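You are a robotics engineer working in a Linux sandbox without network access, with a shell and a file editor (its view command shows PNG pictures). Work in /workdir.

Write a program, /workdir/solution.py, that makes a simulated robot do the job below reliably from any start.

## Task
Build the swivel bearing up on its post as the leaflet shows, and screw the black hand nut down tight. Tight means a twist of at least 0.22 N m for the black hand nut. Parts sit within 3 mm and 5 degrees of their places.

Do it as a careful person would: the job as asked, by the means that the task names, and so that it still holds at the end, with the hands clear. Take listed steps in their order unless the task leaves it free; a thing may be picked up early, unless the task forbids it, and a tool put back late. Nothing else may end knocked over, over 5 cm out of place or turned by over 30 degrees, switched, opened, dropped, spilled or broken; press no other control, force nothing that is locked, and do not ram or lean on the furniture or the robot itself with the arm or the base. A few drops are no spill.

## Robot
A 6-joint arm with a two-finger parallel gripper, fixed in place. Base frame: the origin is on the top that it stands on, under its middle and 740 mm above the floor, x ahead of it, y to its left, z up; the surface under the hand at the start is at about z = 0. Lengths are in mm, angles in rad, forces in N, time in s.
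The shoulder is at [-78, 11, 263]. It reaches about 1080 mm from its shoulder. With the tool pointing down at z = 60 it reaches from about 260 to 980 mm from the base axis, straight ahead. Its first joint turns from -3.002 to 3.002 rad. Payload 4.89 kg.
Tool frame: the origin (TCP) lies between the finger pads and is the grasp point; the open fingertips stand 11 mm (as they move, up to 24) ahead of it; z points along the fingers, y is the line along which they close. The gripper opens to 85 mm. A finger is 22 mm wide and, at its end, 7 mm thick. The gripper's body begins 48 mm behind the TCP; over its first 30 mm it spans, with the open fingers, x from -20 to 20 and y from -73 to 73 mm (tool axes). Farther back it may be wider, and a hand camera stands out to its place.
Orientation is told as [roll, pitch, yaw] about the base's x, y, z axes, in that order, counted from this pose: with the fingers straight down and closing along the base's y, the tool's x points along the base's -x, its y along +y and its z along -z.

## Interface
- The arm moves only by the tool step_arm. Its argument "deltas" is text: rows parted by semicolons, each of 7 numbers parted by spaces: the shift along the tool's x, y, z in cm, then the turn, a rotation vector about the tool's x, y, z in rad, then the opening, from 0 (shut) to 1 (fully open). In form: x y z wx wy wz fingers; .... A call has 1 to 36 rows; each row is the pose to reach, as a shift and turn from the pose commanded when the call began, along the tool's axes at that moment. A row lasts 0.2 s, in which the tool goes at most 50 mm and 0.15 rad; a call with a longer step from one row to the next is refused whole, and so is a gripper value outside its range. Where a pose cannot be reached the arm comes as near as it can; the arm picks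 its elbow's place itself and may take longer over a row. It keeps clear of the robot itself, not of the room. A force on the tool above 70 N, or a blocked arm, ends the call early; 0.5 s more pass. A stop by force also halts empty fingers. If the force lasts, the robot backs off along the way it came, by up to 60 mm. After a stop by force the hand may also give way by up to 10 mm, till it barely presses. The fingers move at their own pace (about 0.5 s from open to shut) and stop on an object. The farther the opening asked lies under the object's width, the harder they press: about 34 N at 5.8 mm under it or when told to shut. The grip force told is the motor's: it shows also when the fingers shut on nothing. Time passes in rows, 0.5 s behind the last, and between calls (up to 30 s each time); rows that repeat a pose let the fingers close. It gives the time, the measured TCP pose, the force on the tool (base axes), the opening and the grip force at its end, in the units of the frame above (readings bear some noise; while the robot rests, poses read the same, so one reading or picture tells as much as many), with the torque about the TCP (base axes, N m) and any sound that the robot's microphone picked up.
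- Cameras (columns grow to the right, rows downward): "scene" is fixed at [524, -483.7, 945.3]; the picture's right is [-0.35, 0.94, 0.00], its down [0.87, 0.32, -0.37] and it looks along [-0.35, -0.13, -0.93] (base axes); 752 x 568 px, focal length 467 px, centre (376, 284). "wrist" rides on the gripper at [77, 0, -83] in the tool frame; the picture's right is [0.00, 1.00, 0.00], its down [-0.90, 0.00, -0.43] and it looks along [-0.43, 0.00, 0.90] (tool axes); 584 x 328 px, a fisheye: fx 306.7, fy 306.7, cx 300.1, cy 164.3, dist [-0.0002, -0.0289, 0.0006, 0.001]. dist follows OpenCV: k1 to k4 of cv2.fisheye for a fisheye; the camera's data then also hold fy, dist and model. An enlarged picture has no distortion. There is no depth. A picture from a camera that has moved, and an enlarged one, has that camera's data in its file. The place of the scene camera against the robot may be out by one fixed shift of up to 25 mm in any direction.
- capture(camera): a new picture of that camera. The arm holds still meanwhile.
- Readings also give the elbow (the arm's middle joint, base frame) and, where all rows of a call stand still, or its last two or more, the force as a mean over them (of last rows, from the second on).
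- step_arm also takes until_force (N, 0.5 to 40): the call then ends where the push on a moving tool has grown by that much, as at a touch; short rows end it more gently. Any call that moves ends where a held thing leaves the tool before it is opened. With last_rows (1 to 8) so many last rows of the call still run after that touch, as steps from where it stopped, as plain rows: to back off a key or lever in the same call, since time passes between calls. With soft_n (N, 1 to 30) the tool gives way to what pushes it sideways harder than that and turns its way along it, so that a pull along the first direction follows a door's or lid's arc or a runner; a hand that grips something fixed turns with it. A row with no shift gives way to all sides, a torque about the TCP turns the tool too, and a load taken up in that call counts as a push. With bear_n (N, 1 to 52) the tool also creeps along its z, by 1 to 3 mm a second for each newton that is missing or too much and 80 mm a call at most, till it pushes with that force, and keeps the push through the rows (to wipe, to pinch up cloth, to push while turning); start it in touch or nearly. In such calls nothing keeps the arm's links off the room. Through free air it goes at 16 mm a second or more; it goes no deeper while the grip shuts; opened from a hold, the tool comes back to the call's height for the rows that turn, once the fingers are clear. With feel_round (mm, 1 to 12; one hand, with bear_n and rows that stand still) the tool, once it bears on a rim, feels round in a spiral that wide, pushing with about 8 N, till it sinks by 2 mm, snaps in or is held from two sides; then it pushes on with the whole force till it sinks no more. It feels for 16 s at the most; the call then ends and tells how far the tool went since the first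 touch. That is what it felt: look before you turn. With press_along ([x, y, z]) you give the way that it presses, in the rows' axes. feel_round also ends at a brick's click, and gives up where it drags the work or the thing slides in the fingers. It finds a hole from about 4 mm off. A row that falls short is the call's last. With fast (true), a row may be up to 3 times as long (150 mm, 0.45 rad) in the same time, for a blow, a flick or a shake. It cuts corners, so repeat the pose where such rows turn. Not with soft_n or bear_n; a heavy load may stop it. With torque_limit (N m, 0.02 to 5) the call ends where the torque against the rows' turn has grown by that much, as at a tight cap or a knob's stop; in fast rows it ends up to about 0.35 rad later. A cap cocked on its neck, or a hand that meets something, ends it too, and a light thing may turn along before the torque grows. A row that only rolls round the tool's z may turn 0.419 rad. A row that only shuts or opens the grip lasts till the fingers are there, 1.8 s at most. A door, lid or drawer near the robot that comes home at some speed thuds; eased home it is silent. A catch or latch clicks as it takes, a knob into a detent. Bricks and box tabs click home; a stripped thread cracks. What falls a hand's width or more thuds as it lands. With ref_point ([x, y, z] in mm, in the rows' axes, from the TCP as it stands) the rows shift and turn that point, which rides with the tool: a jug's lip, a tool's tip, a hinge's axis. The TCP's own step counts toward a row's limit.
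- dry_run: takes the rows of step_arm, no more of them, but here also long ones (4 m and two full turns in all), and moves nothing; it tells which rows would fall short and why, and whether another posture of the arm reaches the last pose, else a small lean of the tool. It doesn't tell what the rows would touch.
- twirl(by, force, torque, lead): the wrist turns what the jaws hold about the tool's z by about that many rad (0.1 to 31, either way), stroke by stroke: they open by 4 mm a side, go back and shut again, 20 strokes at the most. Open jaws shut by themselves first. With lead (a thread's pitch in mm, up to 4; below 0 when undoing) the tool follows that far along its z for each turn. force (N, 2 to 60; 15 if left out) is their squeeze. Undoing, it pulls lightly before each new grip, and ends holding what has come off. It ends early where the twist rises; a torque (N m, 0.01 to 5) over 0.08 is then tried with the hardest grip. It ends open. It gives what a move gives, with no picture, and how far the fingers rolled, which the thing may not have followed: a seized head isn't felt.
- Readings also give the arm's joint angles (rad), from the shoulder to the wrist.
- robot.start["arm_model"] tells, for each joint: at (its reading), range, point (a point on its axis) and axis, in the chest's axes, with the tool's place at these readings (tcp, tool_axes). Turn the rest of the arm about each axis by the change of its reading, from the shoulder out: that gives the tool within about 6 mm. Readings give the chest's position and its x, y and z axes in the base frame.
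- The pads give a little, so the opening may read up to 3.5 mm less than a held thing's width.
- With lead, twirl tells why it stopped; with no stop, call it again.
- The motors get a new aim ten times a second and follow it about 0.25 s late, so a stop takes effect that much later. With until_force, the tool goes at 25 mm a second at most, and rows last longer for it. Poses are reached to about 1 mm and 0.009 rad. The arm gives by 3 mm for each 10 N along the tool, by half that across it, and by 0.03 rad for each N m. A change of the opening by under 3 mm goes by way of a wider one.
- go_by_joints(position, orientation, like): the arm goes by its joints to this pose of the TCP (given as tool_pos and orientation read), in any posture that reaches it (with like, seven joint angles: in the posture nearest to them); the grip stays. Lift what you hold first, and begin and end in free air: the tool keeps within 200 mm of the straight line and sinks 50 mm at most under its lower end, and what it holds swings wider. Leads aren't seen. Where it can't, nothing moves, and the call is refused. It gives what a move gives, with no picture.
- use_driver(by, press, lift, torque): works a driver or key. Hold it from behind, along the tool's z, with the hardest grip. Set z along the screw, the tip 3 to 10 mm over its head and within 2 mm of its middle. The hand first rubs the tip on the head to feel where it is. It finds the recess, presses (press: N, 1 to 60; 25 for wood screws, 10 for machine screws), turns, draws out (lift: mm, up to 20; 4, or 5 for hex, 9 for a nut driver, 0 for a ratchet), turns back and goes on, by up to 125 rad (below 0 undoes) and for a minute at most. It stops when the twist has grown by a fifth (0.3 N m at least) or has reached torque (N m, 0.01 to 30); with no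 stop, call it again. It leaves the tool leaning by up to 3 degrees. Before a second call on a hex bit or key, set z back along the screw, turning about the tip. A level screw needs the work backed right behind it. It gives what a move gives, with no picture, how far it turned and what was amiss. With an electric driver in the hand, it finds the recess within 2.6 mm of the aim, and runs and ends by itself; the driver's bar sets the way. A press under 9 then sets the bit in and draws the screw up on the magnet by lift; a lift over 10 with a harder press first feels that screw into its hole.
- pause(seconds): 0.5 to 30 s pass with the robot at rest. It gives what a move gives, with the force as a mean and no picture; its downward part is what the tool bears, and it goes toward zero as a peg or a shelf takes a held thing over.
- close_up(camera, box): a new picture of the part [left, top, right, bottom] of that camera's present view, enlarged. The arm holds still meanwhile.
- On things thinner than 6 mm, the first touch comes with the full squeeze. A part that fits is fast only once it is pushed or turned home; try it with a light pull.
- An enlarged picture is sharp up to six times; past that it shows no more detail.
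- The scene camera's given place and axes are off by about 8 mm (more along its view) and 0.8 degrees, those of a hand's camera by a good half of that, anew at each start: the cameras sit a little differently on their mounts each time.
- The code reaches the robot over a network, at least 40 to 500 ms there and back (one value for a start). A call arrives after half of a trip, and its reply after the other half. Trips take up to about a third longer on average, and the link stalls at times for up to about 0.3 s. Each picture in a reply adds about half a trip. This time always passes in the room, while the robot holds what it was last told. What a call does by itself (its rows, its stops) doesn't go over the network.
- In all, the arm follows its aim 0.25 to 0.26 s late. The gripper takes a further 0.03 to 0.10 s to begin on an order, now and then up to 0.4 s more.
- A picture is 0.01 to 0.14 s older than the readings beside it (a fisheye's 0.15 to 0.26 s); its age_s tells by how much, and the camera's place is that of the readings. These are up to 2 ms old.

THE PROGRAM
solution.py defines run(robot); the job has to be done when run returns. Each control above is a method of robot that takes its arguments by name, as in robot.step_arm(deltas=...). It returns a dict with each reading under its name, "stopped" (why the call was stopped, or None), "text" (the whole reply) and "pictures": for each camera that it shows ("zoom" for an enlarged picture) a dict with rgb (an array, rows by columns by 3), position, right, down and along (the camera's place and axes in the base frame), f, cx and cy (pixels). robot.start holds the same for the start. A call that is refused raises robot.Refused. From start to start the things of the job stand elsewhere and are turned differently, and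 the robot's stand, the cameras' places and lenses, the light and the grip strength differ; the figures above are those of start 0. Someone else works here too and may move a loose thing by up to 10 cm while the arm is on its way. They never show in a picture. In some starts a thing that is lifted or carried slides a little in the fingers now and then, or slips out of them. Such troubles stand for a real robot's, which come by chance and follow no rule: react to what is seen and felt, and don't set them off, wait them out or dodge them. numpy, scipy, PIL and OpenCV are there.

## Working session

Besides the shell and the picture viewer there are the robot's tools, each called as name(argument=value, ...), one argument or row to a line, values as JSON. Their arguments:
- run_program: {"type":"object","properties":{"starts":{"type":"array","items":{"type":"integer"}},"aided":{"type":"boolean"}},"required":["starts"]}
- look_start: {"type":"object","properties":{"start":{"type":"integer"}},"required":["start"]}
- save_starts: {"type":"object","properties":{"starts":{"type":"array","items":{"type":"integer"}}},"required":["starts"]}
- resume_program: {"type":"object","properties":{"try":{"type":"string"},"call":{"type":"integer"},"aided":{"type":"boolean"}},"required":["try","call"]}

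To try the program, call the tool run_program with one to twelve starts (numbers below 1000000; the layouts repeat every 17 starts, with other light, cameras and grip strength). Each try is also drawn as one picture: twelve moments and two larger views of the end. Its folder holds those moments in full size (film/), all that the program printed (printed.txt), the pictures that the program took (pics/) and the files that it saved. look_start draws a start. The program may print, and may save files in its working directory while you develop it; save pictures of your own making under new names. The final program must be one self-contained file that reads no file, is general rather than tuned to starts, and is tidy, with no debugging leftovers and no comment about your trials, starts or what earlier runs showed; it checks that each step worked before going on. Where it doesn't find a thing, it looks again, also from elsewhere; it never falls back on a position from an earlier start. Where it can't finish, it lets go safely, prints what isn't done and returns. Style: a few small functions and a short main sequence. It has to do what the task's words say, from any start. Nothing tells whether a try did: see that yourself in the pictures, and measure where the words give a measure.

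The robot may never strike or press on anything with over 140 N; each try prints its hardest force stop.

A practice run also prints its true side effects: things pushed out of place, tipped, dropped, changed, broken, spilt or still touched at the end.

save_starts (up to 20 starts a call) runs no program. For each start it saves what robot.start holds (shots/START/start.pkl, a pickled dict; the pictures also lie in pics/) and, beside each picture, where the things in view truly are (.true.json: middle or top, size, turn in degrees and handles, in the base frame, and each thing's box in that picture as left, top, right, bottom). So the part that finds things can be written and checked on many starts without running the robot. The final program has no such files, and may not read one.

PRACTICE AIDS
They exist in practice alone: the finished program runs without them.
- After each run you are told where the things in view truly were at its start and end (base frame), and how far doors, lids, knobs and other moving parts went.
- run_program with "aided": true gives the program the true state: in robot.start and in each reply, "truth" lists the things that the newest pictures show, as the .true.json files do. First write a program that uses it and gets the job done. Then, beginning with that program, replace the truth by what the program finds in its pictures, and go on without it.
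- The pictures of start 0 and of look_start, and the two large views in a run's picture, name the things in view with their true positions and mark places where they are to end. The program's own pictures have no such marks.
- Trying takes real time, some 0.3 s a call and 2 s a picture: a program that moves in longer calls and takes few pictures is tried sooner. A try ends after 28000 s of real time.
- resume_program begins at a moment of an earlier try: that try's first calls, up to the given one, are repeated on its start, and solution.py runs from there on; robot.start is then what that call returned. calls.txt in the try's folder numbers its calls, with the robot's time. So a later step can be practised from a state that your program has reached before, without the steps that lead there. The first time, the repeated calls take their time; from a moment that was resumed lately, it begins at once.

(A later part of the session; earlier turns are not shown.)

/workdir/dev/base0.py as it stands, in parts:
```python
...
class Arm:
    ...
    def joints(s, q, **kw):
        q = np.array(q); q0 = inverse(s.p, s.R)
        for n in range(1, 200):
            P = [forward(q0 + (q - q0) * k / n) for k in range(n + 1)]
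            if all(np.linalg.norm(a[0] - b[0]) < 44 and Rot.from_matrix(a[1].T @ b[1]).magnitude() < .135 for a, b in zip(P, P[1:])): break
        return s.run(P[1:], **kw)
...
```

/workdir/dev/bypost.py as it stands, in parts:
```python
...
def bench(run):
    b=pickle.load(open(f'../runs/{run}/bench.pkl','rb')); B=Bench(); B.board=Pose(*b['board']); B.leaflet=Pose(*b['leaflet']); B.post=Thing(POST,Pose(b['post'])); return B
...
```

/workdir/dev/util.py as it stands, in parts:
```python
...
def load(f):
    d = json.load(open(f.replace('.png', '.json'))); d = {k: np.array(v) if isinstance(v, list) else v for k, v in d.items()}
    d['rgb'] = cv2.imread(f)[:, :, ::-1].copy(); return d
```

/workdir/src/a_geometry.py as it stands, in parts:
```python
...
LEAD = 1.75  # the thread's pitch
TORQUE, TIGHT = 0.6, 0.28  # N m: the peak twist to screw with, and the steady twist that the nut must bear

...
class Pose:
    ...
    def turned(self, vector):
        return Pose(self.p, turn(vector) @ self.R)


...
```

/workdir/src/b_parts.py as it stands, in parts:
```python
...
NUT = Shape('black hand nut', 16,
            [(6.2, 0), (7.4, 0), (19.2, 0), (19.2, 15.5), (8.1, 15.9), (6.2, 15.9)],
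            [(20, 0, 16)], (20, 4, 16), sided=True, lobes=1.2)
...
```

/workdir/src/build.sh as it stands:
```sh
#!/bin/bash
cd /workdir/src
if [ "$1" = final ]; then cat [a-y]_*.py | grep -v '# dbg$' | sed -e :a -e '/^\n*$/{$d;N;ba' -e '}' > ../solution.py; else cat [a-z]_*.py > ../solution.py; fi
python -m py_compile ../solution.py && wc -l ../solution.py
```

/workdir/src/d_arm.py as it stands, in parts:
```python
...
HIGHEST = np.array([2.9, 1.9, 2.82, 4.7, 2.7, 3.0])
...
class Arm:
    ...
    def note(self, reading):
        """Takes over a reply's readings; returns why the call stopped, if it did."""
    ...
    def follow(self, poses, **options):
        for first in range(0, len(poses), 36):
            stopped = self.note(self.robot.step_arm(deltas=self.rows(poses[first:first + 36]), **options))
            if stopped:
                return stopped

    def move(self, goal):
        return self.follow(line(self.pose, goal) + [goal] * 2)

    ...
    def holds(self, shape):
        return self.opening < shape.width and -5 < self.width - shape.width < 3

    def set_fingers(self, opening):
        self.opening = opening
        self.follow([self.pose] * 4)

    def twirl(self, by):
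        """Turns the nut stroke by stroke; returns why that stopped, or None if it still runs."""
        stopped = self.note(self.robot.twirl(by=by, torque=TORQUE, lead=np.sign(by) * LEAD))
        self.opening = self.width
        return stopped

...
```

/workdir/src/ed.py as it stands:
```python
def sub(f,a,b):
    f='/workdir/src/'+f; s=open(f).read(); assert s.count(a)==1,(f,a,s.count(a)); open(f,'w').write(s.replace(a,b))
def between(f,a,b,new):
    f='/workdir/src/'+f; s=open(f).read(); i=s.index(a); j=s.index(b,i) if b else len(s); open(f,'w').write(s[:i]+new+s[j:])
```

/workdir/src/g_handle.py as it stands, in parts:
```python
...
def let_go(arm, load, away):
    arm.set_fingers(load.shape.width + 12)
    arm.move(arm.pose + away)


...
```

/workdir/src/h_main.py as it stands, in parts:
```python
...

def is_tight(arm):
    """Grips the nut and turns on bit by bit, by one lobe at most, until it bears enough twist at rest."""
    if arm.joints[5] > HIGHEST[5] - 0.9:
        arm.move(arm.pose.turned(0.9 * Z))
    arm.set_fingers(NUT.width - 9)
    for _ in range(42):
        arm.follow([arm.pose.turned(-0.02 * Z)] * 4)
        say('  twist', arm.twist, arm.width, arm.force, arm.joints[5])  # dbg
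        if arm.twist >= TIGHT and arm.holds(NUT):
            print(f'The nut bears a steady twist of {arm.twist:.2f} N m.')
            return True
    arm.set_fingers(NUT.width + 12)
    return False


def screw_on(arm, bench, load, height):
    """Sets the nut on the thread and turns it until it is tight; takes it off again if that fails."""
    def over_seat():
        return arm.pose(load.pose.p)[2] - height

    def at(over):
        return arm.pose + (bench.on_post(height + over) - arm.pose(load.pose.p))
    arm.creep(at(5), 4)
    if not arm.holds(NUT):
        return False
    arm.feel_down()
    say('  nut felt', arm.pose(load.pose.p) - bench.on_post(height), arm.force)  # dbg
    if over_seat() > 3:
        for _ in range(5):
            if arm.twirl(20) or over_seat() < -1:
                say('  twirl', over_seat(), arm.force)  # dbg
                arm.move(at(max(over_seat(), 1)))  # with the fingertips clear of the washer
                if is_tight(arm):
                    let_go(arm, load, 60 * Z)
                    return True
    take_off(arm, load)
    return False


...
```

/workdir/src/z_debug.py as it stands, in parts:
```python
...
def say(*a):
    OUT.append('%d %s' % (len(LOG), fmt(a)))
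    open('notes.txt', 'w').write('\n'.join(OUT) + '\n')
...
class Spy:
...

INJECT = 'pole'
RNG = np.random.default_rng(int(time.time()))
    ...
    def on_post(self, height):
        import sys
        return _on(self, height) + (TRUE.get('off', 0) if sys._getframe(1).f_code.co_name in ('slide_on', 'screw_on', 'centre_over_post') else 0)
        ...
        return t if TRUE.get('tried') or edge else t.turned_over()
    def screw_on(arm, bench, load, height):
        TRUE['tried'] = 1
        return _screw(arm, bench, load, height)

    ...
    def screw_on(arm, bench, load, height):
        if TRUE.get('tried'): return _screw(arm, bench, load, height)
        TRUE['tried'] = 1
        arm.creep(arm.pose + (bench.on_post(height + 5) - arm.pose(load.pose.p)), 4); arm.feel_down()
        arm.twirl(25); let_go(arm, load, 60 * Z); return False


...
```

```bash
cd /workdir/src && cat e_bench.py f_look.py g_handle.py
```

```text
# --------------------------------------------------------------- the bench

class Bench:
    """What is known to stand on the table, and the room that it leaves the arm."""

    def __init__(self):
        self.board = self.leaflet = self.post = None
        self.loose, self.built, self.views = [], [], []

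    def on_post(self, height):
        return self.post.pose.p * (X + Y) + height * Z

    def from_leaflet(self, points):
        x, y, z = np.moveaxis(self.leaflet.local(points), -1, 0)
        return np.max([0.5 * z - 0.866 * y - 5, abs(x) - 222, z - 270, y - 200], 0)

    def ground(self, point):
        """The height of what a part lies on at this place."""
        x, y, _ = self.board.local(point)
        if np.hypot(x + 220, y - 50) < 12:
            return STAND_TOP
        return PLATE if abs(x) < 65 and abs(y + 35) < 55 else MAT * (abs(x) < 301 and abs(y) < 126)

    def laid(self, thing, eye):
        """The thing, moved a little along the line of sight until it rests exactly, if it lies flat or seems sunk."""
        shape, pose = thing.shape, thing.pose
        rise = self.ground(pose.p) + shape.half - pose.p[2]
        if norm(pose.axis[:2]) > 0.08:
            lowest = pose.p + shape.drums[0][0] * pose.axis[2] * unit(pose.axis * (X + Y))
            rise = max(self.ground(lowest) - shape.foot(pose), 0)
        if abs(rise) > 0.025 * norm(eye - pose.p):
            return thing
        return Thing(shape, Pose(on_level(eye, pose.p, pose.p[2] + rise), pose.R), thing.score)

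    def distance(self, points):
        """The distance of each point from the nearest thing."""
        gaps = [box_distance(points, (17, -40, 87), (138, 175, 14)),  # the robot's stand
                drum_distance(points - (60, 0, 0), 80, 0, 335),
                drum_distance(points - (-80, -170, 0), 38, 0, 2000)]
        if self.board is None:
            return np.min(gaps + [points[..., 2] - 290], 0)
        own = self.board.local(points) + MAT * Z
        gaps += [own[..., 2], 602 + own[..., 0], 395 - own[..., 1],  # table and walls
                 box_distance(own, 0, (301, 126, MAT)),
                 box_distance(own, (0, -35, 0), (66, 56, PLATE)),  # the post's plate and its bolts
                 drum_distance(abs(own + 35 * Y) - (50, 40, 0), 7, 0, PLATE + 5),
                 drum_distance(own - (-220, 50, 0), 13, 0, STAND_TOP),  # the washer's stand
                 self.from_leaflet(points)]
        gaps += [thing.distance(points) for thing in [self.post] + self.built]
        gaps += [thing.distance(points) - 3 for thing in self.loose]
        return np.min(gaps, 0)

    def room(self, pose, width, load=None, shifts=0 * X):
        """The gaps left round the fingers and round the rest of the arm at this tool pose, for each shift."""
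        q = joints_for(pose, SLACK)
        if q is None:
            return np.full((2, *shifts.shape[:-1]), -99.0)
        elbow, first, second, third, _ = skeleton(q)
        links = np.vstack([np.linspace(elbow, first, 24), np.linspace(first, second, 3), third])
        balls = hand_balls(round(width, 1))
        if load:
            balls = np.vstack([balls, [*load.pose.p, load.shape.size]])
        radii = np.r_[balls[:, 3], [45] * len(links)]
        gaps = self.distance(np.vstack([pose(balls[:, :3]), links]) + shifts[..., None, :]) - radii
        return np.array([gaps[..., radii == 0].min(-1), gaps[..., radii > 0].min(-1)])

    def in_sight(self, eye, points, spare):
        """For each point, whether its line of sight is free up to the last stretch."""
        reach = np.arange(spare, norm(eye - points).min(initial=900), 8)
        way = points[:, None] + unit(eye - points)[:, None] * reach[:, None]
        return (self.board is None) | (self.distance(way).min(1) > 0)

    def route(self, start, goal, width, load=None):
        """A free way for the tool: up, across by the joints and down. None if there is none."""
        ends = [self.room(pose, width, load).min() for pose in (start, goal)]
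        for (outward, aside), height in product([(0, 0), (120, 0), (0, 80), (0, -80)], (0, 130, 220, 300, 380)):
            up, over = (pose + Z * max(0, height - pose.p[2]) + outward * out + aside * np.cross(Z, out)
                        for pose in (start, goal) for out in [unit((pose.p - SHOULDER) * (X + Y))])
            first, last = joints_for(up, SLACK), joints_for(over)
            if first is None or last is None:
                continue
            legs = [(line(start, up), min(ends[0] - 1, 15)),
                    ([up] + joint_way(first, last), np.clip(min(ends) - 1, 8, 24)),
                    (line(over, goal), min(ends[1] - 1, 15))]
            if all(self.room(pose, width, load).min() >= least for leg, least in legs for pose in leg):
                return [pose for leg, _ in legs for pose in leg]

    def relist(self, things):
        """Keeps the best sightings: one for a place, and no more of a shape than there are."""
        self.loose = []
        for thing in sorted(things, key=lambda t: -t.score):
            count = sum(t.shape is thing.shape for t in self.built + self.loose)
            apart = all(norm(t.pose.p - thing.pose.p) > 26 for t in self.loose)
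            if apart and thing.score > 0.2 and count < sum(shape is thing.shape for shape, _ in STACK):
                self.loose.append(thing)


# ----------------------------------------------------------------- looking

TILES = [(250, -160, 0), (0, -170, 0), (-280, -160, 0), (-280, 70, 0), (0, 60, 0), (270, 60, 0)]
FAR_TILES = [(x, y, 0) for x in (-450, 450) for y in (-270, 0, 250)] + [(-150, -300, 0), (150, -300, 0)]


def go_to_first(arm, bench, options, load=None):
    """Goes to the first tool pose that can be reached, and returns its option, or None.

    Each option is a list of poses: the one to go to, then those that must be possible from there.
    """
    for poses in islice((poses for poses in options if not arm.was_refused(poses[-1])), 80):
        way = bench.route(arm.pose, poses[0], arm.width if load else max(arm.width, arm.opening), load)
        if way and arm.can_follow(way + poses[1:]):
            if not arm.follow(way + [poses[0]] * 3) and norm(arm.pose.p - poses[0].p) < 10:
                return poses
            if load:
                return None


def aim(arm, bench, point, radius, distance, slant, unlike=(), aside=0.0, across=0 * X):
    """Points the camera at the place round a point: at about this slant, unlike earlier pictures.

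    With aside, the place comes to lie that far to one side of the picture;
    with across, the picture's long side keeps near that direction.
    """
    sight = toward(unit(SIGHT + aside * Y))
    wanted = point + np.array([0 * X] + [turn(Z * t) @ X * radius * k for t in circle(6) for k in (0.3, 0.7)])
    views = []
    for lean in sorted({0.0, 0.25, 0.5, 0.75, 1.0, slant}):
        for bearing in circle(12 if lean else 1):
            ray = turn(Z * bearing) @ turn(Y * lean) @ Z
            eye = point + ray * distance
            cost = 4 * abs(lean - slant) - 12 * bench.in_sight(eye, wanted, np.clip(radius, 45, 90)).mean()
            cost += sum(4 * np.exp(-3 * angle(ray, unit(old.camera.p - point))) for old in unlike)
            for roll in circle(12):
                R = toward(ray) @ turn(Z * roll) @ DOWN @ sight.T
                pose = Pose(eye - R @ arm.mount.p, R)
                alike = sum(np.exp(-angle(R @ arm.mount.R, old.camera.R)) for old in unlike)
                awkward = angle(pose.axis, -Z) + 2 * abs(R[:, 0] @ across) + 0.4 * arm.travel_cost(pose)
                views.append((cost + 4 * alike + awkward, pose))
    views = [pose for cost, pose in sorted(views, key=lambda view: view[0]) if np.isfinite(cost)]
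    return go_to_first(arm, bench, ([pose] for pose in views if bench.room(pose, arm.opening).min() > 20))


def overview(arm, bench):
    """A picture of the whole board from above, and the board's pose in it."""
    scene = Picture(arm.robot.start['pictures']['scene'])
    score, board = find_board(scene, 400 * X, 700, circle(60), 10)
    places = [board.p] * bool(score > 0.1) + [turn(Z * bearing) @ X * 420 for bearing in (-0.4, -1.1, 0.4, 1.1)]
    for _ in range(6):
        place = places.pop(0) if places else 400 * X
        if aim(arm, bench, place, 300, 720, 0, across=board.R[:, 0]):
            picture = arm.capture()
            score, board = find_board(picture, place, 500, circle(90), 8)
            if score < 0.6: say('wrist board', score, board.p)  # dbg
            if score > 0.5 and picture.shows(board([[-280, 0, 0], [280, 0, 0], [0, 200, 0]])).all():
                return picture, board
            places = [board.p] * bool(score > 0.2) + places
    raise Stuck('the board was not found')


def measure_post(arm, bench):
    """Measures the post from several sides, and with it how the camera sits on the hand."""
    pictures, slopes, misses = [], [], []
    middle = bench.post.pose.p
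    for distance, aside in [(330, 0), (240, 0.6), (240, -0.6), (220, 0), (280, 0.5), (280, -0.5), (260, 0), (300, 0)]:
        if len(pictures) < 5 and aim(arm, bench, middle, 90, distance, 0.6, pictures, aside):
            picture = arm.zoom(middle, 90)
            seen = locate(picture, POST, middle, [np.eye(3)], 30)
            if not seen or seen.score < 0.35: say('post', seen and seen.score)  # dbg
            if seen:
                pictures.append(picture)
                R, ray = picture.camera.R, seen.pose.p - picture.camera.p
                slopes += [np.r_[n[:2], -n @ R, -np.cross(ray, n) @ R] for n in np.eye(3)]
                misses += list(seen.pose.p - middle)
    if len(pictures) < 3:
        raise Stuck('the post was not found')
    slopes = np.array(slopes)
    change = np.linalg.solve(slopes.T @ slopes + np.diag([0.01] * 5 + [1e4] * 3), slopes.T @ misses)
    for picture in pictures:
        picture.camera = picture.camera @ Pose(change[2:5], turn(change[5:]))
    bench.post = refine(pictures, Thing(POST, Pose(middle + [*change[:2], 0])), UPRIGHT, calibrate=True)
    arm.correction = pictures[0].given.inverse() @ pictures[0].camera
    say('POST', bench.post.score, bench.post.pose.p, arm.correction.p, np.degrees(Rotation.from_matrix(arm.correction.R).as_rotvec()))  # dbg


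def map_bench(arm, bench):
    """Finds the board, the leaflet and the post."""
    picture, board = overview(arm, bench)
    yaw = np.arctan2(board.R[1, 0], board.R[0, 0])

    def fit_board():
        picture.camera = picture.given @ arm.correction
        bench.board = find_board(picture, board.p, 24, yaw + np.arange(-0.08, 0.08, 0.004), 2)[1]
        bench.leaflet = find_leaflet(picture, bench.board)
    fit_board()
    bench.post = Thing(POST, Pose(bench.board([0, -35, POST.half])))
    measure_post(arm, bench)
    fit_board()
    bench.board += bench.post.pose.p - bench.board([0, -35, POST.half])


def scan(arm, bench, place, wanted=None, close=False):
    """Lists the parts round a place anew, each time from elsewhere; returns the picture and the wanted part."""
    place, radius = place * (X + Y) + 15 * Z, 115 if close else 190
    unlike = [picture for at, picture in bench.views if norm(at - place) < 30][-3:]
    if not aim(arm, bench, place, 30 if close else radius, 2.6 * radius, 0.5, unlike):
        return None, None
    picture = arm.zoom(place, radius)
    bench.views.append((place, picture))
    eye, earlier, bench.loose = picture.camera.p, bench.loose, []
    spots = round_spots(picture, place, radius)
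    shapes = dict.fromkeys(shape for shape, _ in STACK[len(bench.built):])
    seen = [identify(picture, spot, shapes, wanted) for spot in spots[bench.in_sight(eye, spots, 20)]]
    seen = [t for t in seen if t and bench.from_leaflet(on_level(eye, t.pose.p, 13)) > 0
            and norm((t.pose.p - bench.post.pose.p)[:2]) > 30]
    for thing in earlier:
        if any(norm(t.pose.p - thing.pose.p) < 26 for t in seen):
            thing.score *= 0.8
        elif norm(thing.pose.p - place) < 0.8 * radius and bench.in_sight(eye, thing.pose.p[None], 10)[0]:
            thing.score *= 0.4
    bench.relist(earlier + seen)
    return picture, best([t for t in seen if t.shape is wanted and norm(t.pose.p - place) < 150], 0.3)


def find(arm, bench, shape, near):
    """A loose part of this shape and the close picture that shows it, or None."""
    places = [near] + sorted(bench.board(TILES + FAR_TILES), key=lambda place: norm(place - near)) * 2
    while places:
        listed = best([t for t in bench.loose if t.shape is shape], 0)
        if not listed:
            scan(arm, bench, places.pop(0), shape)
            continue
        picture, thing = scan(arm, bench, listed.pose.p, shape, close=True)
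        if thing:
            bench.loose = [t for t in bench.loose if norm(t.pose.p - thing.pose.p) > 26]
            return bench.laid(thing, picture.camera.p), picture
        say('  not there', shape.name, listed.pose.p, listed.score)  # dbg
        bench.loose = [t for t in bench.loose if t is not listed]
        places = [listed.pose.p] * bool(listed.score > 0.16) + places[:-1]


def seen_on_post(bench, picture, shape, height):
    """The part as this picture shows it on the post, in its place or above it, or None."""
    def unhidden(points):
        return bench.in_sight(picture.camera.p, points, 2)
    found = []
    for z in np.arange(height, POST_TOP + shape.half + 12, 14):
        thing = locate(picture, shape, bench.on_post(z), leanings(shape, 0.25), 10, keep=unhidden)
        if thing and looks_like(picture, shape, thing.pose):
            ray, miss = thing.pose.p - picture.camera.p, (bench.on_post(z) - thing.pose.p)[:2]
            thing.pose += ray * np.clip(miss @ ray[:2] / (ray[:2] @ ray[:2]), -0.05, 0.05)
            on_axis = norm((bench.on_post(z) - thing.pose.p)[:2]) < 7
            if on_axis and shape.foot(thing.pose) > height - shape.half - 6:
                found.append(thing)
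    return best(found, 0.53)


def seen_by_post(bench, picture, shape):
    """The part as this picture shows it at the foot of the post, where it may lean on the stack, or None."""
    places = bench.on_post(PLATE + 20) + 42 * spokes(8)
    guesses = [search(picture, shape, place, leanings(shape), 20) for place in places[picture.shows(places)]]
    beside = [t for t in fits([picture], sum(guesses, [])) if norm((t.pose.p - bench.post.pose.p)[:2]) > 22]
    return best([likeliest(picture, beside, PLATE + 20)], 0.5)


def look_at_post(arm, bench, shape, height):
    """Looks for the part on or beside the post from up to three sides; returns it and the picture, or None."""
    pictures, found, middle = [], None, bench.on_post((height + POST_TOP) / 2)
    for slant in (0.75, 0.5, 0.75):
        if aim(arm, bench, middle, 45, 240, slant, pictures):
            pictures.append(arm.zoom(middle, 85))
            seen = seen_on_post(bench, pictures[-1], shape, height)
            say('  on post', *([seen.score, seen.pose.p - bench.on_post(height), np.degrees(angle(seen.pose.axis, Z))] if seen else [None]))  # dbg
            found = (seen, pictures[-1]) if seen else found
            if seen and seated(bench, seen, height):
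                break
    beside = ((seen_by_post(bench, picture, shape), picture) for picture in pictures)
    return found or next((sighting for sighting in beside if sighting[0]), None)


def seated(bench, thing, height):
    miss = thing.pose.p - bench.on_post(height)
    return norm(miss[:2]) < 7 and miss[2] < 3 and norm(thing.pose.axis[:2]) < 0.09


# ---------------------------------------------------------------- handling

STEEPEST = 1.3  # the most that the hand may lean while it holds a part upright


@lru_cache(maxsize=None)
def grips(shape, pitch):
    """Places for the TCP in the part's frame when the hand leans so against it, and how poor each hold is."""
    R, tip = turn(Y * pitch) @ DOWN, fingertip(shape.width)
    length, for_turning = np.ptp(shape.band[:, 2]), shape is NUT and abs(pitch) < 0.1
    balls, places, costs = hand_balls(shape.width + 3), [], []
    balls = np.vstack([balls, balls[balls[:, 3] == 0] * [0.5, 1, 1, 1]])  # dense enough for a thin flange
    for side, depth in product((0, -4, 4, -7, 7), np.arange(-21, 16, 1.0 if length < 10 else 3.0)):
        tool = Pose(shape.band.mean(0) - R @ [side, 0, tip - depth], R)
        x, _, z = tool.local(shape.band).T
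        hold = np.mean((abs(x) < 9.5) & (z < tip) & (z > tip - 34)) * length / min(length, 24)
        free = (Thing(shape, Pose()).distance(tool(balls[:, :3])) - balls[:, 3]).min() > 0.9
        if free and hold > 0.35:
            places.append(tool.p)
            costs.append(4 * max(1 - hold, 0) + (1.0 if for_turning else 0.08) * abs(side) + 0.02 * abs(depth))
    return np.reshape(places, (-1, 3)), np.array(costs)


def stances(arm, thing):
    """Ways for the hand to stand to a part, the simplest first: (cost, the part's pose, pitch)."""
    shape, found = thing.shape, []
    axis = thing.pose.axis if norm(thing.pose.axis[:2]) > 0.06 else Z * np.sign(thing.pose.axis[2])
    for sign, roll, pitch in product((1,) if shape.sided else (1, -1), circle(24), circle(32) - np.pi):
        part = Pose(thing.pose.p, toward(sign * axis) @ turn(Z * roll))
        tool = part @ Pose(R=turn(Y * pitch) @ DOWN)
        tilt = angle(tool.axis, -Z)
        if tilt < 1.2:
            later = pitch if abs(pitch) < STEEPEST else pitch - np.sign(pitch) * np.pi / 2
            detours = 2 * (abs(pitch) > STEEPEST) + (shape is NUT and abs(pitch) > 0.1)
            detours += 2 * (detours > 0 and later < -0.7)  # the camera would be in the way of setting it down
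            edge_on = max(0, 0.6 - abs(unit(tool(arm.mount.p) - part.p) @ part.axis))
            found.append((4 * detours + abs(later) + 0.6 * tilt + 1.5 * (later ** 2 + tilt ** 2) + 2.5 * edge_on
                          + 0.3 * arm.travel_cost(tool), part, pitch))
    return sorted((stance for stance in found if np.isfinite(stance[0])), key=lambda stance: stance[0])


def best_grasp(bench, shape, part, pitch):
    """The best grasp in this stance that has room: (cost, [the poses before and at it], opening)."""
    places, costs = grips(shape, pitch)
    tool, shifts = part @ Pose(R=turn(Y * pitch) @ DOWN), places @ part.R.T
    if len(places) and bench.room(tool + shifts[costs.argmin()], shape.width)[1] > -15:
        shut = bench.room(tool, shape.width, shifts=shifts)
        for spare, penalty in ((28, 0), (18, 0.4), (8, 1.5)):
            fingers, bulk = np.minimum(shut, bench.room(tool, min(shape.width + spare, 85), shifts=shifts))
            cramped = 0.8 * np.maximum(1.2 - fingers, 0) + 0.1 * np.maximum(20 - bulk, 0)
            total = np.where((fingers > 0.4) & (bulk > 2), costs + penalty + cramped, np.inf)
            grasp, opening = tool + shifts[total.argmin()], shape.width + min(spare, 18)
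            ways = np.array([lift * Z - back * tool.axis for lift in (0, 12) for back in range(0, 80, 10)])
            if np.isfinite(total.min()) and bench.room(grasp, opening, shifts=ways).min() > 0.4:
                yield total.min(), [grasp + -70 * tool.axis, grasp], opening


def grasps(arm, bench, thing):
    """Ways to take a part, the best first; the fingers' opening is set for each."""
    def hidden(tool):
        return 1 - bench.in_sight(tool(arm.mount.p), thing.pose.p + 12 * spokes(5), thing.shape.size + 5).mean()
    queue = []
    for least, part, pitch in stances(arm, thing) + [(np.inf, None, None)]:
        while queue and queue[0][0] < least + 0.7:
            _, poses, arm.opening = queue.pop(0)
            if not arm.was_refused(poses[-1]):
                yield poses
        if part:
            queue += [(least + cost + 5 * hidden(poses[0]), poses, opening)
                      for cost, poses, opening in best_grasp(bench, thing.shape, part, pitch)]
            queue.sort(key=lambda option: option[0])


def close_in(arm, bench, thing, picture):
    """Stands before a part and measures it again; returns it and the pose to grip it, or None."""
    shape = thing.shape
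    for _ in range(3):
        if not go_to_first(arm, bench, grasps(arm, bench, thing)):
            say('  no grasp')  # dbg
            break
        near = arm.zoom(thing.pose.p, 60)
        guesses = search(near, shape, thing.pose.p, leanings(shape), 20) + [thing]
        seen = likeliest(near, fits([near], guesses), POST_TOP + 9)
        if not seen or seen.score < 0.35:
            say('  gone', seen and seen.score)  # dbg
            break
        both = likeliest(near, fits([picture, near], guesses + [seen]), POST_TOP + 9)
        seen = both if both and rate(near, shape, both.pose) > 0.8 * seen.score else seen
        thing = bench.laid(top_told(near, seen, thing) if shape is NUT else seen, near.camera.p)
        tell(arm, '  near', thing, seen)  # dbg
        for before, grasp in grasps(arm, bench, thing):
            if norm(before.p - arm.pose.p) > 25 or angle(before.R, arm.pose.R) > 0.3:
                break
            if arm.can_follow(line(arm.pose, before) + [grasp]):
                arm.move(before)
                return thing, grasp
        picture = near
    return thing, None


def take_off(arm, load):
    """Lifts the nut from the post, undoing it for as long as the thread holds it."""
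    for _ in range(5):
        arm.set_fingers(NUT.width - 9)
        say('  take off', arm.pose.p, arm.width)  # dbg
        if not (arm.creep(arm.pose + 25 * Z, 8) and arm.holds(NUT)):
            return
        arm.twirl(-20)
    let_go(arm, load, 60 * Z)
    raise Stuck('the nut binds on the thread')


def take(arm, bench, thing, grasp):
    """Goes on to this grasp, grips the part and lifts it; returns it in the tool's frame, or None."""
    shape, opening = thing.shape, arm.opening
    arm.move(arm.pose + -3 * grasp.axis if arm.creep(grasp, 6) else grasp)
    if norm(arm.pose.p - grasp.p) < 7:
        if shape is WASHER and bench.room(grasp, shape.width)[0] < 2:  # so thin that the tips must touch the ground
            arm.set_fingers(shape.width + 6)
            arm.creep(arm.pose + 4 * grasp.axis, 2)
        arm.set_fingers(shape.width - 9)
        say('  grip', arm.width, arm.pose.p - grasp.p, 'tilt', angle(grasp.axis, -Z), 'pitch', angle(grasp.axis, -thing.pose.axis), arm.force)  # dbg
        if arm.holds(shape):
            load = Thing(shape, arm.pose.inverse() @ thing.pose)
            threaded = norm((thing.pose.p - bench.post.pose.p)[:2]) < 10
            if threaded and shape is NUT:
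                take_off(arm, load)
            up = arm.pose + (12 + threaded * (POST_TOP - shape.foot(thing.pose))) * Z
            arm.follow(line(arm.pose, up, 6) + line(up, up + -60 * up.axis, 20))
            return load
        arm.set_fingers(opening)
    arm.move(grasp + -70 * grasp.axis)


def pull_out(arm, bench, hub, eye):
    """Takes a hub that has rolled against something by its ends, and lays it where there is room."""
    lying = Thing(LYING_HUB, Pose(on_level(eye, hub.pose.p, bench.ground(hub.pose.p) + LYING_HUB.half)))
    by_ends = (poses for poses in grasps(arm, bench, lying) if abs(poses[1].R[:, 1] @ hub.pose.axis) > 0.985)
    poses = go_to_first(arm, bench, by_ends)
    say('  pull out', lying.pose.p, bool(poses))  # dbg
    load = poses and take(arm, bench, lying, poses[1])
    if load:
        set_down(arm, bench, load)
    return bool(load)


def pick(arm, bench, thing, picture):
    """Measures, grips and lifts a part; returns it in the tool's frame, or None."""
    thing, grasp = close_in(arm, bench, thing, picture)
    if grasp:
        load = take(arm, bench, thing, grasp)
        if load:
            return load
    elif thing.shape is HUB and abs(thing.pose.axis[2]) < 0.17 and pull_out(arm, bench, thing, picture.camera.p):
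        return None
    bench.relist(bench.loose + [Thing(thing.shape, thing.pose, 0.25)])


def look_in_hand(arm, load):
    """The held part as it lies in the fingers now."""
    def off_pads(points):
        x, y, _ = arm.pose.local(points).T
        return (abs(y) < arm.width / 2 - 2) | (x > 14)
    guess = arm.pose @ load.pose
    picture = arm.zoom(guess.p, 50)
    seen = locate(picture, load.shape, guess.p, guess.R @ leanings(load.shape, 0.7), 15, keep=off_pads)
    if seen: tell(arm, '  hand', seen, Thing(load.shape, guess))  # dbg
    else: say('  hand: not seen')  # dbg
    return Thing(load.shape, arm.pose.inverse() @ seen.pose) if seen else load


def holding(arm, load, place, lean=0.0):
    """Tool poses that hold the part at a place, upright or leaning so much, the nearest first."""
    axis = load.pose.axis * (1 if load.shape.sided or load.pose.axis[2] < 0 else -1)
    axes = [turn(Z * yaw) @ toward(axis).T @ turn(Y * lean) for yaw in circle(24)]
    poses = [Pose(place - R @ load.pose.p, R) for R in axes if -R[2, 2] > np.cos(STEEPEST)]
    return sorted(poses, key=arm.travel_cost)


def free_depth(bench, tool, width, most):
    """How far the hand can go down from this pose, and open there."""
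    depths = np.linspace(0, most, int(most) + 2)
    free = np.min([bench.room(tool, w, shifts=-np.outer(depths, Z)) for w in (width, width + 12)], (0, 1)) > 1
    return depths[max(np.cumprod(free).sum() - 1, 0)]


def let_go(arm, load, away):
    arm.set_fingers(load.shape.width + 12)
    arm.move(arm.pose + away)


def set_down(arm, bench, load):
    """Puts the held part on a free place, as near upright as can be, to be taken anew."""
    shape = load.shape
    places = bench.board([(x, y, z) for x in range(-240, 241, 40)
                          for y, z in ((-70, 0), (0, 0), (70, 0), (-190, -MAT))])
    free = [p for p in places if bench.distance(p + 12 * Z + grid(50, 10)).min() > 10]
    free.sort(key=lambda p: norm(p - arm.pose.p) + 3 * max(0, 480 - norm(p)))

    def options():
        for lean, place in product((0, 1.57, -1.57, 1.72, -1.72, 1.9, -1.9, np.pi), free[:8]):
            for tool in holding(arm, load, place + 70 * Z, lean):
                depth = shape.foot(tool @ load.pose) - place[2]
                if free_depth(bench, tool, shape.width, depth) > depth - 5:
                    yield [tool, tool + -depth * Z]
    poses = go_to_first(arm, bench, options(), load)
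    say('  set down', poses and poses[1].p)  # dbg
    if arm.holds(shape):
        depth = arm.pose.p[2] - poses[1].p[2] + 15 if poses else free_depth(bench, arm.pose, shape.width, 300)
        arm.creep(arm.pose + -depth * Z, 4)
        bench.relist(bench.loose + [Thing(shape, arm.pose @ load.pose, 0.5)])
        let_go(arm, load, 5 * Z - 70 * arm.pose.axis)
```

```bash
cd /workdir && ls; cat dev/sumry.sh; d=$(ls -d */ | head -20); ls -d tries/05* 2>/dev/null | tail -20; find . -maxdepth 2 -name "054*"
```

```text
__pycache__
dev
pics
runs
shots
solution.py
solution_test.py
src
start0
#!/bin/bash
# usage: sumry.sh 024  -> only unusual lines
for d in /workdir/runs/$1_*; do echo "== $(basename $d): $(tr '\n' ' ' < $d/printed.txt | cut -c1-200) dry $(grep -c dry $d/notes.txt)"; grep -E "gone|no grasp|not there|set down|blocked|SOUND|not seen|on post None|wrist board|^[0-9]+ post|stop " $d/notes.txt | grep -v -E "as much as was|torque asked" | cut -c1-${2:-150} | head -${3:-10}; done
./runs/054_start2022
./runs/054_start8
./runs/054_start2023
```

```bash
cd /workdir/runs && for s in 2022 2023 8; do echo == $s; grep -A70 "nut felt" 054_start$s/notes.txt | cut -c1-170; done
```

```text
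== 2022
45   nut felt [-0.0 -0.1 8.6] [0.60 -0.30 0.20]
45    rolled 10.00 5 None [-0.02 0.00 0.01]
45   twirl 5.87 [-0.10 0.10 -0.50]
45   twist -0.02 38.30 [3.4 -2.9 0.2] 1.36
45   twist 0.02 38.30 [0.7 0.1 2.3] 1.38
45   twist 0.06 38.30 [0.7 0.7 2.5] 1.40
45   twist 0.01 38.30 [-0.4 0.2 1.9] 1.42
45   twist 0.03 38.30 [-0.2 -0.2 3.2] 1.44
45   twist 0.02 38.30 [3.2 1.8 3.1] 1.46
45   twist 0.02 38.30 [0.20 -0.10 -0.60] 1.48
45   twist 0.05 38.30 [3.4 1.6 -0.2] 1.50
45   twist 0.03 38.30 [5.8 -0.2 -0.5] 1.52
45   twist 0.02 38.30 [3.9 -2.1 -0.1] 1.54
45   twist 0.06 38.30 [5.9 -0.4 0.4] 1.56
45   twist 0.02 38.30 [5.2 -1.0 0.4] 1.57
45   twist 0.00 38.30 [4.9 0.7 -0.9] 1.60
45   twist 0.02 38.30 [2.8 1.2 0.4] 1.62
45   twist 0.00 38.30 [0.90 0.20 0.30] 1.64
45   twist 0.01 38.80 [2.8 2.7 0.4] 1.66
45   twist 0.02 38.80 [1.8 -2.7 -0.2] 1.68
45   twist -0.02 38.80 [0.10 -0.30 0.10] 1.70
45   twist 0.03 38.80 [-0.20 0.40 0.50] 1.72
45   twist 0.03 38.80 [2.6 -2.6 0.1] 1.74
45   twist 0.04 38.80 [1.1 -0.2 0.4] 1.76
45   twist 0.03 38.80 [-0.60 0.20 0.40] 1.78
45   twist -0.04 38.80 [0.40 -0.30 0.20] 1.80
45   twist 0.03 38.80 [-0.70 -0.40 0.70] 1.82
45   twist 0.03 38.80 [0.60 0.40 0.30] 1.84
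45   twist 0.01 38.80 [-1.1 -2.2 0.7] 1.86
45   twist -0.01 38.80 [0.40 0.90 0.30] 1.88
45   twist 0.03 38.80 [0.30 -0.30 -1.00] 1.90
45   twist 0.03 38.20 [3.1 -3.4 0.0] 1.92
45   twist 0.04 38.20 [3.1 -2.9 0.7] 1.94
45   twist 0.07 38.20 [3.4 -3.7 0.6] 1.96
45   twist 0.03 38.20 [-0.4 -1.5 0.3] 1.98
45   twist 0.01 38.20 [1.8 -2.1 0.3] 2.00
45   twist 0.06 38.20 [0.50 0.10 -0.30] 2.02
45   twist 0.01 38.20 [0.00 0.20 0.30] 2.04
45   twist 0.06 38.20 [0.00 -0.10 -0.20] 2.06
45   twist 0.06 38.20 [2.5 -2.2 0.4] 2.08
45   twist 0.02 38.20 [0.2 0.0 2.9] 2.10
45   twist 0.04 38.20 [-0.20 0.30 -0.50] 2.12
45   twist 0.00 38.20 [2.3 -2.6 -0.6] 2.15
45   twist 0.04 38.20 [0.00 -0.80 0.20] 2.16
45   twist 0.06 38.20 [-1.7 -1.7 0.0] 2.18
45    rolled 16.23 6 None [-0.01 0.00 0.03]
45    rolled 10.38 6 it turns too hard, or the strokes slip, at about 0.52 N m [-0.01 0.02 -0.01]
45   stop it turns too hard, or the strokes slip, at about 0.52 N m [469.5 -259.6 164.2] [-0.60 0.40 -0.10] 58.10
45   twirl 1.27 [-0.60 0.40 -0.10]
45   twist 0.16 40.10 [-0.40 -0.10 -0.90] 0.72
45   twist 0.10 39.40 [0.20 0.30 0.50] 0.74
45   twist -0.04 39.40 [-0.4 0.3 1.3] 0.77
45   twist 0.16 39.40 [0.70 -0.30 1.00] 0.79
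45   twist 0.12 39.40 [0.30 -0.80 -0.60] 0.81
45   twist 0.09 39.30 [-0.40 -0.30 -0.40] 0.83
45   twist 0.09 39.30 [-2.0 1.1 -0.1] 0.85
45   twist 0.07 39.30 [-0.50 -0.40 0.90] 0.87
45   twist 0.09 38.90 [-0.10 -0.40 -0.10] 0.89
45   twist 0.21 38.90 [-0.9 0.4 1.5] 0.90
45   twist 0.31 38.90 [0.50 -0.70 -1.00] 0.92
46   on post 0.76 [-0.77 0.00 -0.74] 0.36
== 2023
51   nut felt [0.1 0.1 8.6] [0.40 0.50 -0.30]
51    rolled 10.00 4 None [-0.01 -0.03 0.00]
51   twirl 6.57 [0.10 -0.40 0.60]
51   twist 0.03 39.80 [1.2 0.8 3.0] 1.22
51   twist 0.00 39.80 [-0.20 0.40 -0.20] 1.24
51   twist 0.00 39.80 [0.10 0.20 -0.20] 1.26
51   twist -0.01 39.80 [0.6 1.1 -0.7] 1.28
51   twist 0.02 39.80 [-0.6 3.9 0.6] 1.30
51   twist 0.03 39.80 [-0.7 3.3 0.3] 1.32
51   twist 0.00 39.80 [-0.6 3.7 1.1] 1.34
51   twist 0.01 39.80 [-0.1 -1.7 0.2] 1.36
51   twist 0.03 39.80 [-0.7 2.9 1.9] 1.38
51   twist 0.02 39.80 [0.3 3.7 1.6] 1.40
51   twist 0.00 39.80 [-1.1 3.3 1.4] 1.42
51   twist 0.03 39.80 [0.00 -0.20 0.20] 1.44
51   twist 0.03 39.80 [-0.40 -0.60 0.30] 1.46
51   twist 0.01 39.80 [-0.90 -0.50 0.20] 1.48
51   twist 0.03 39.80 [0.00 -0.60 0.30] 1.50
51   twist 0.00 39.80 [-0.3 1.0 2.5] 1.52
51   twist 0.06 39.80 [-1.3 0.0 0.2] 1.54
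51   twist 0.03 39.80 [0.10 -0.50 0.40] 1.56
51   twist 0.01 39.80 [-0.30 0.10 -0.60] 1.58
51   twist 0.07 39.80 [-0.10 -0.50 1.00] 1.60
51   twist 0.03 39.80 [-0.70 -0.10 -0.40] 1.62
51   twist 0.02 39.80 [-0.30 0.10 0.20] 1.64
51   twist 0.04 39.80 [-1.00 0.10 -0.10] 1.66
51   twist 0.01 39.80 [-0.70 -0.10 0.00] 1.68
51   twist 0.00 39.80 [0.20 0.20 0.20] 1.70
51   twist 0.05 39.80 [-0.7 -1.2 0.0] 1.72
51   twist 0.04 39.80 [-1.00 -0.40 -0.60] 1.74
51   twist 0.03 39.80 [-0.3 -0.6 -1.3] 1.76
51   twist 0.06 39.80 [-0.10 0.20 0.40] 1.78
51   twist 0.05 39.80 [-0.40 0.70 -0.20] 1.80
51   twist 0.05 39.80 [0.00 0.20 0.70] 1.82
51   twist 0.04 39.80 [-0.80 0.10 0.70] 1.84
51   twist -0.01 39.80 [-0.50 -0.60 0.40] 1.86
51   twist 0.03 39.80 [-0.1 0.6 2.5] 1.88
51   twist 0.03 39.80 [0.50 -0.10 0.70] 1.90
51   twist 0.01 39.80 [-0.40 -0.50 0.00] 1.92
51   twist 0.02 39.80 [-0.3 -1.4 0.3] 1.94
51   twist 0.05 39.80 [0.40 -0.90 -0.10] 1.96
51   twist 0.02 39.80 [-0.30 0.20 -0.20] 1.98
51   twist 0.03 39.80 [-0.40 -0.50 -0.10] 2.00
51   twist 0.00 39.80 [0.30 -1.00 0.00] 2.02
51   twist 0.05 39.80 [-0.1 -4.1 -0.3] 2.04
51    rolled 16.23 6 None [0.01 -0.01 0.02]
51    rolled 4.08 4 the twist at the wrist rose to the torque asked for [0.00 0.00 -0.01]
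51   stop the twist at the wrist rose to the torque asked for [149.2 -516.2 164.5] [0.20 0.70 0.10] 57.90
51   twirl 2.09 [0.20 0.70 0.10]
51   twist 0.67 39.10 [-0.90 0.40 0.50] -0.26
52   on post 0.70 [0.21 0.00 -0.19] 0.39
== 8
43   nut felt [-0.5 0.3 8.4] [0.50 0.10 0.80]
43    rolled 10.00 4 None [0.03 0.04 0.01]
43   twirl 5.64 [1.00 0.20 -0.70]
43   twist 0.02 38.80 [2.3 2.7 1.5] 1.27
43   twist -0.01 38.80 [2.7 2.5 2.5] 1.28
43   twist 0.06 38.80 [0.1 0.4 3.0] 1.31
43   twist 0.02 38.80 [-0.5 0.2 3.5] 1.33
43   twist 0.03 38.50 [1.9 2.8 2.9] 1.35
43   twist -0.01 38.50 [4.6 0.9 2.5] 1.36
43   twist 0.04 38.70 [1.5 -1.4 2.4] 1.39
43   twist 0.01 38.70 [4.5 -0.5 2.5] 1.41
43   twist 0.05 38.30 [2.5 2.9 2.9] 1.43
43   twist -0.01 38.30 [0.0 1.1 3.4] 1.45
43   twist 0.06 38.30 [0.0 0.6 2.6] 1.47
43   twist 0.03 38.30 [0.1 0.8 3.0] 1.49
43   twist 0.00 38.30 [-0.2 -0.2 4.3] 1.51
43   twist 0.04 38.30 [-0.8 0.0 3.5] 1.52
43   twist 0.03 38.30 [-0.4 0.8 2.3] 1.55
43   twist 0.07 38.30 [-0.6 0.0 3.2] 1.57
43   twist 0.03 38.30 [-0.6 0.5 3.3] 1.58
43   twist -0.01 38.30 [-0.5 -0.1 3.0] 1.61
43   twist 0.04 38.30 [-0.8 0.5 3.1] 1.62
43   twist 0.02 38.30 [0.4 0.2 2.4] 1.64
43   twist 0.02 38.30 [-1.2 -0.1 3.9] 1.67
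43   twist 0.06 38.30 [-1.3 0.1 6.3] 1.69
43   twist 0.02 38.30 [0.0 1.0 2.8] 1.70
43   twist 0.04 38.30 [-1.2 0.0 3.5] 1.73
43   twist 0.02 38.30 [-0.9 0.1 3.7] 1.74
43   twist 0.02 38.30 [-0.6 -0.2 3.2] 1.77
43   twist 0.04 38.30 [-3.0 1.4 3.9] 1.79
43   twist 0.04 38.30 [-0.2 -0.1 3.0] 1.80
43   twist 0.05 38.30 [-3.6 1.9 3.6] 1.83
43   twist 0.04 38.80 [-1.4 0.5 2.9] 1.85
43   twist 0.04 38.80 [0.3 -0.8 3.3] 1.87
43   twist 0.03 38.80 [-3.3 -2.0 3.5] 1.89
43   twist 0.03 38.80 [-4.1 -2.3 2.4] 1.91
43   twist 0.03 38.80 [-0.8 -0.3 3.4] 1.93
43   twist 0.01 38.80 [-1.1 0.8 2.9] 1.95
43   twist -0.01 38.80 [-1.2 -0.7 2.9] 1.97
43   twist 0.01 38.80 [-1.3 0.0 3.2] 1.98
43   twist 0.04 38.30 [-0.6 -0.3 3.8] 2.01
43   twist 0.02 38.30 [-1.5 0.7 3.5] 2.02
43   twist 0.02 38.30 [-1.1 -0.1 2.7] 2.05
43   twist 0.01 38.30 [-1.7 0.5 3.8] 2.06
43   twist 0.02 38.30 [-0.8 -0.3 2.7] 2.09
43    rolled 16.23 6 None [0.02 -0.02 -0.02]
43    rolled 8.26 7 it turns too hard, or the strokes slip, at about 0.48 N m [-0.02 0.03 0.00]
43   stop it turns too hard, or the strokes slip, at about 0.48 N m [463.8 -151.5 168.2] [-0.10 0.10 0.70] 57.90
43   twirl 5.26 [-0.10 0.10 0.70]
43   twist 0.16 40.10 [6.3 8.5 3.5] 0.15
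43   twist 0.24 40.10 [5.4 7.6 1.5] 0.17
43   twist 0.21 40.10 [4.5 9.7 3.2] 0.19
43   twist 0.22 39.70 [7.1 7.3 3.2] 0.21
43   twist 0.18 39.70 [4.0 8.9 3.9] 0.23
43   twist 0.18 39.70 [4.8 5.4 1.5] 0.26
43   twist 0.17 39.70 [6.0 8.7 3.5] 0.27
43   twist 0.09 39.30 [2.5 7.1 3.2] 0.30
43   twist 0.12 39.30 [4.2 5.6 2.7] 0.31
43   twist 0.05 38.70 [3.4 4.5 2.7] 0.34
43   twist 0.17 38.70 [3.8 5.7 4.1] 0.35
43   twist 0.25 38.70 [4.1 4.5 2.3] 0.37
43   twist 0.37 38.70 [5.6 4.8 -0.5] 0.39
44   on post 0.72 [0.2 0.1 3.2] 0.27
45   on post 0.74 [-0.2 -0.1 -5.6] 0.74
```

```bash
cd /workdir/src && python - <<'E'
from ed import *
sub('a_geometry.py', "TORQUE, TIGHT = 0.6, 0.28  # N m: the peak twist to screw with, and the steady twist that the nut must bear",
 "TORQUE, TIGHT = 0.37, 0.28  # N m: the twist to screw with, and the least that the nut must bear at rest")
s=open('h_main.py').read()
a=s.index('def is_tight(arm):'); b=s.index('def screw_on(')
s=s[:a]+'''def tighten(arm):
    """Grips the nut and turns on bit by bit, by one lobe at most; returns the most twist that it bore at rest."""
    if arm.joints[5] > HIGHEST[5] - 0.9:
        arm.move(arm.pose.turned(0.9 * Z))
    arm.set_fingers(NUT.width - 9)
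    most = 0.0
    for _ in range(42):
        arm.follow([arm.pose.turned(-0.02 * Z)] * 4)
        say('  twist', arm.twist, arm.width, arm.force, arm.joints[5])  # dbg
        most = max(most, arm.twist * arm.holds(NUT))
        if most >= TORQUE:
            break
    arm.set_fingers(NUT.width + 12)
    return most


'''+s[b:]
s=s.replace('''                if is_tight(arm):
                    let_go(arm, load, 60 * Z)
                    return True
''','''                twist = tighten(arm)
                if twist >= TIGHT:
                    print(f'The nut bore a steady twist of {twist:.2f} N m.')
                    arm.move(arm.pose + 60 * Z)
                    return True
''')
s=s.replace("say('  twirl', over_seat(), arm.force)","say('  twirl', arm.pose(load.pose.p) - bench.on_post(height), arm.force)")
open('h_main.py','w').write(s)
sub('z_debug.py', "INJECT = 'pole'", "INJECT = None")
E
./build.sh; sed -n 36,80p h_main.py
```

```text
1484 ../solution.py
    return threaded


def tighten(arm):
    """Grips the nut and turns on bit by bit, by one lobe at most; returns the most twist that it bore at rest."""
    if arm.joints[5] > HIGHEST[5] - 0.9:
        arm.move(arm.pose.turned(0.9 * Z))
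    arm.set_fingers(NUT.width - 9)
    most = 0.0
    for _ in range(42):
        arm.follow([arm.pose.turned(-0.02 * Z)] * 4)
        say('  twist', arm.twist, arm.width, arm.force, arm.joints[5])  # dbg
        most = max(most, arm.twist * arm.holds(NUT))
        if most >= TORQUE:
            break
    arm.set_fingers(NUT.width + 12)
    return most


def screw_on(arm, bench, load, height):
    """Sets the nut on the thread and turns it until it is tight; takes it off again if that fails."""
    def over_seat():
        return arm.pose(load.pose.p)[2] - height

    def at(over):
        return arm.pose + (bench.on_post(height + over) - arm.pose(load.pose.p))
    arm.creep(at(5), 4)
    if not arm.holds(NUT):
        return False
    arm.feel_down()
    say('  nut felt', arm.pose(load.pose.p) - bench.on_post(height), arm.force)  # dbg
    if over_seat() > 3:
        for _ in range(5):
            if arm.twirl(20) or over_seat() < -1:
                say('  twirl', arm.pose(load.pose.p) - bench.on_post(height), arm.force)  # dbg
                arm.move(at(max(over_seat(), 1)))  # with the fingertips clear of the washer
                twist = tighten(arm)
                if twist >= TIGHT:
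                    print(f'The nut bore a steady twist of {twist:.2f} N m.')
                    arm.move(arm.pose + 60 * Z)
                    return True
    take_off(arm, load)
    return False
```

```bash
cd /workdir/src && python - <<'E'
from ed import *
sub('d_arm.py', '''    def twirl(self, by):
        """Turns the nut stroke by stroke; returns why that stopped, or None if it still runs."""
        stopped = self.note(self.robot.twirl(by=by, torque=TORQUE, lead=np.sign(by) * LEAD))''','''    def twirl(self, by, torque=TORQUE):
        """Turns the nut stroke by stroke; returns why that stopped, or None if it still runs."""
        stopped = self.note(self.robot.twirl(by=by, torque=torque, lead=np.sign(by) * LEAD))''')
sub('g_handle.py', "arm.twirl(-20)", "arm.twirl(-20, 2 * TORQUE)")
E
./build.sh
```

```text
1484 ../solution.py
```

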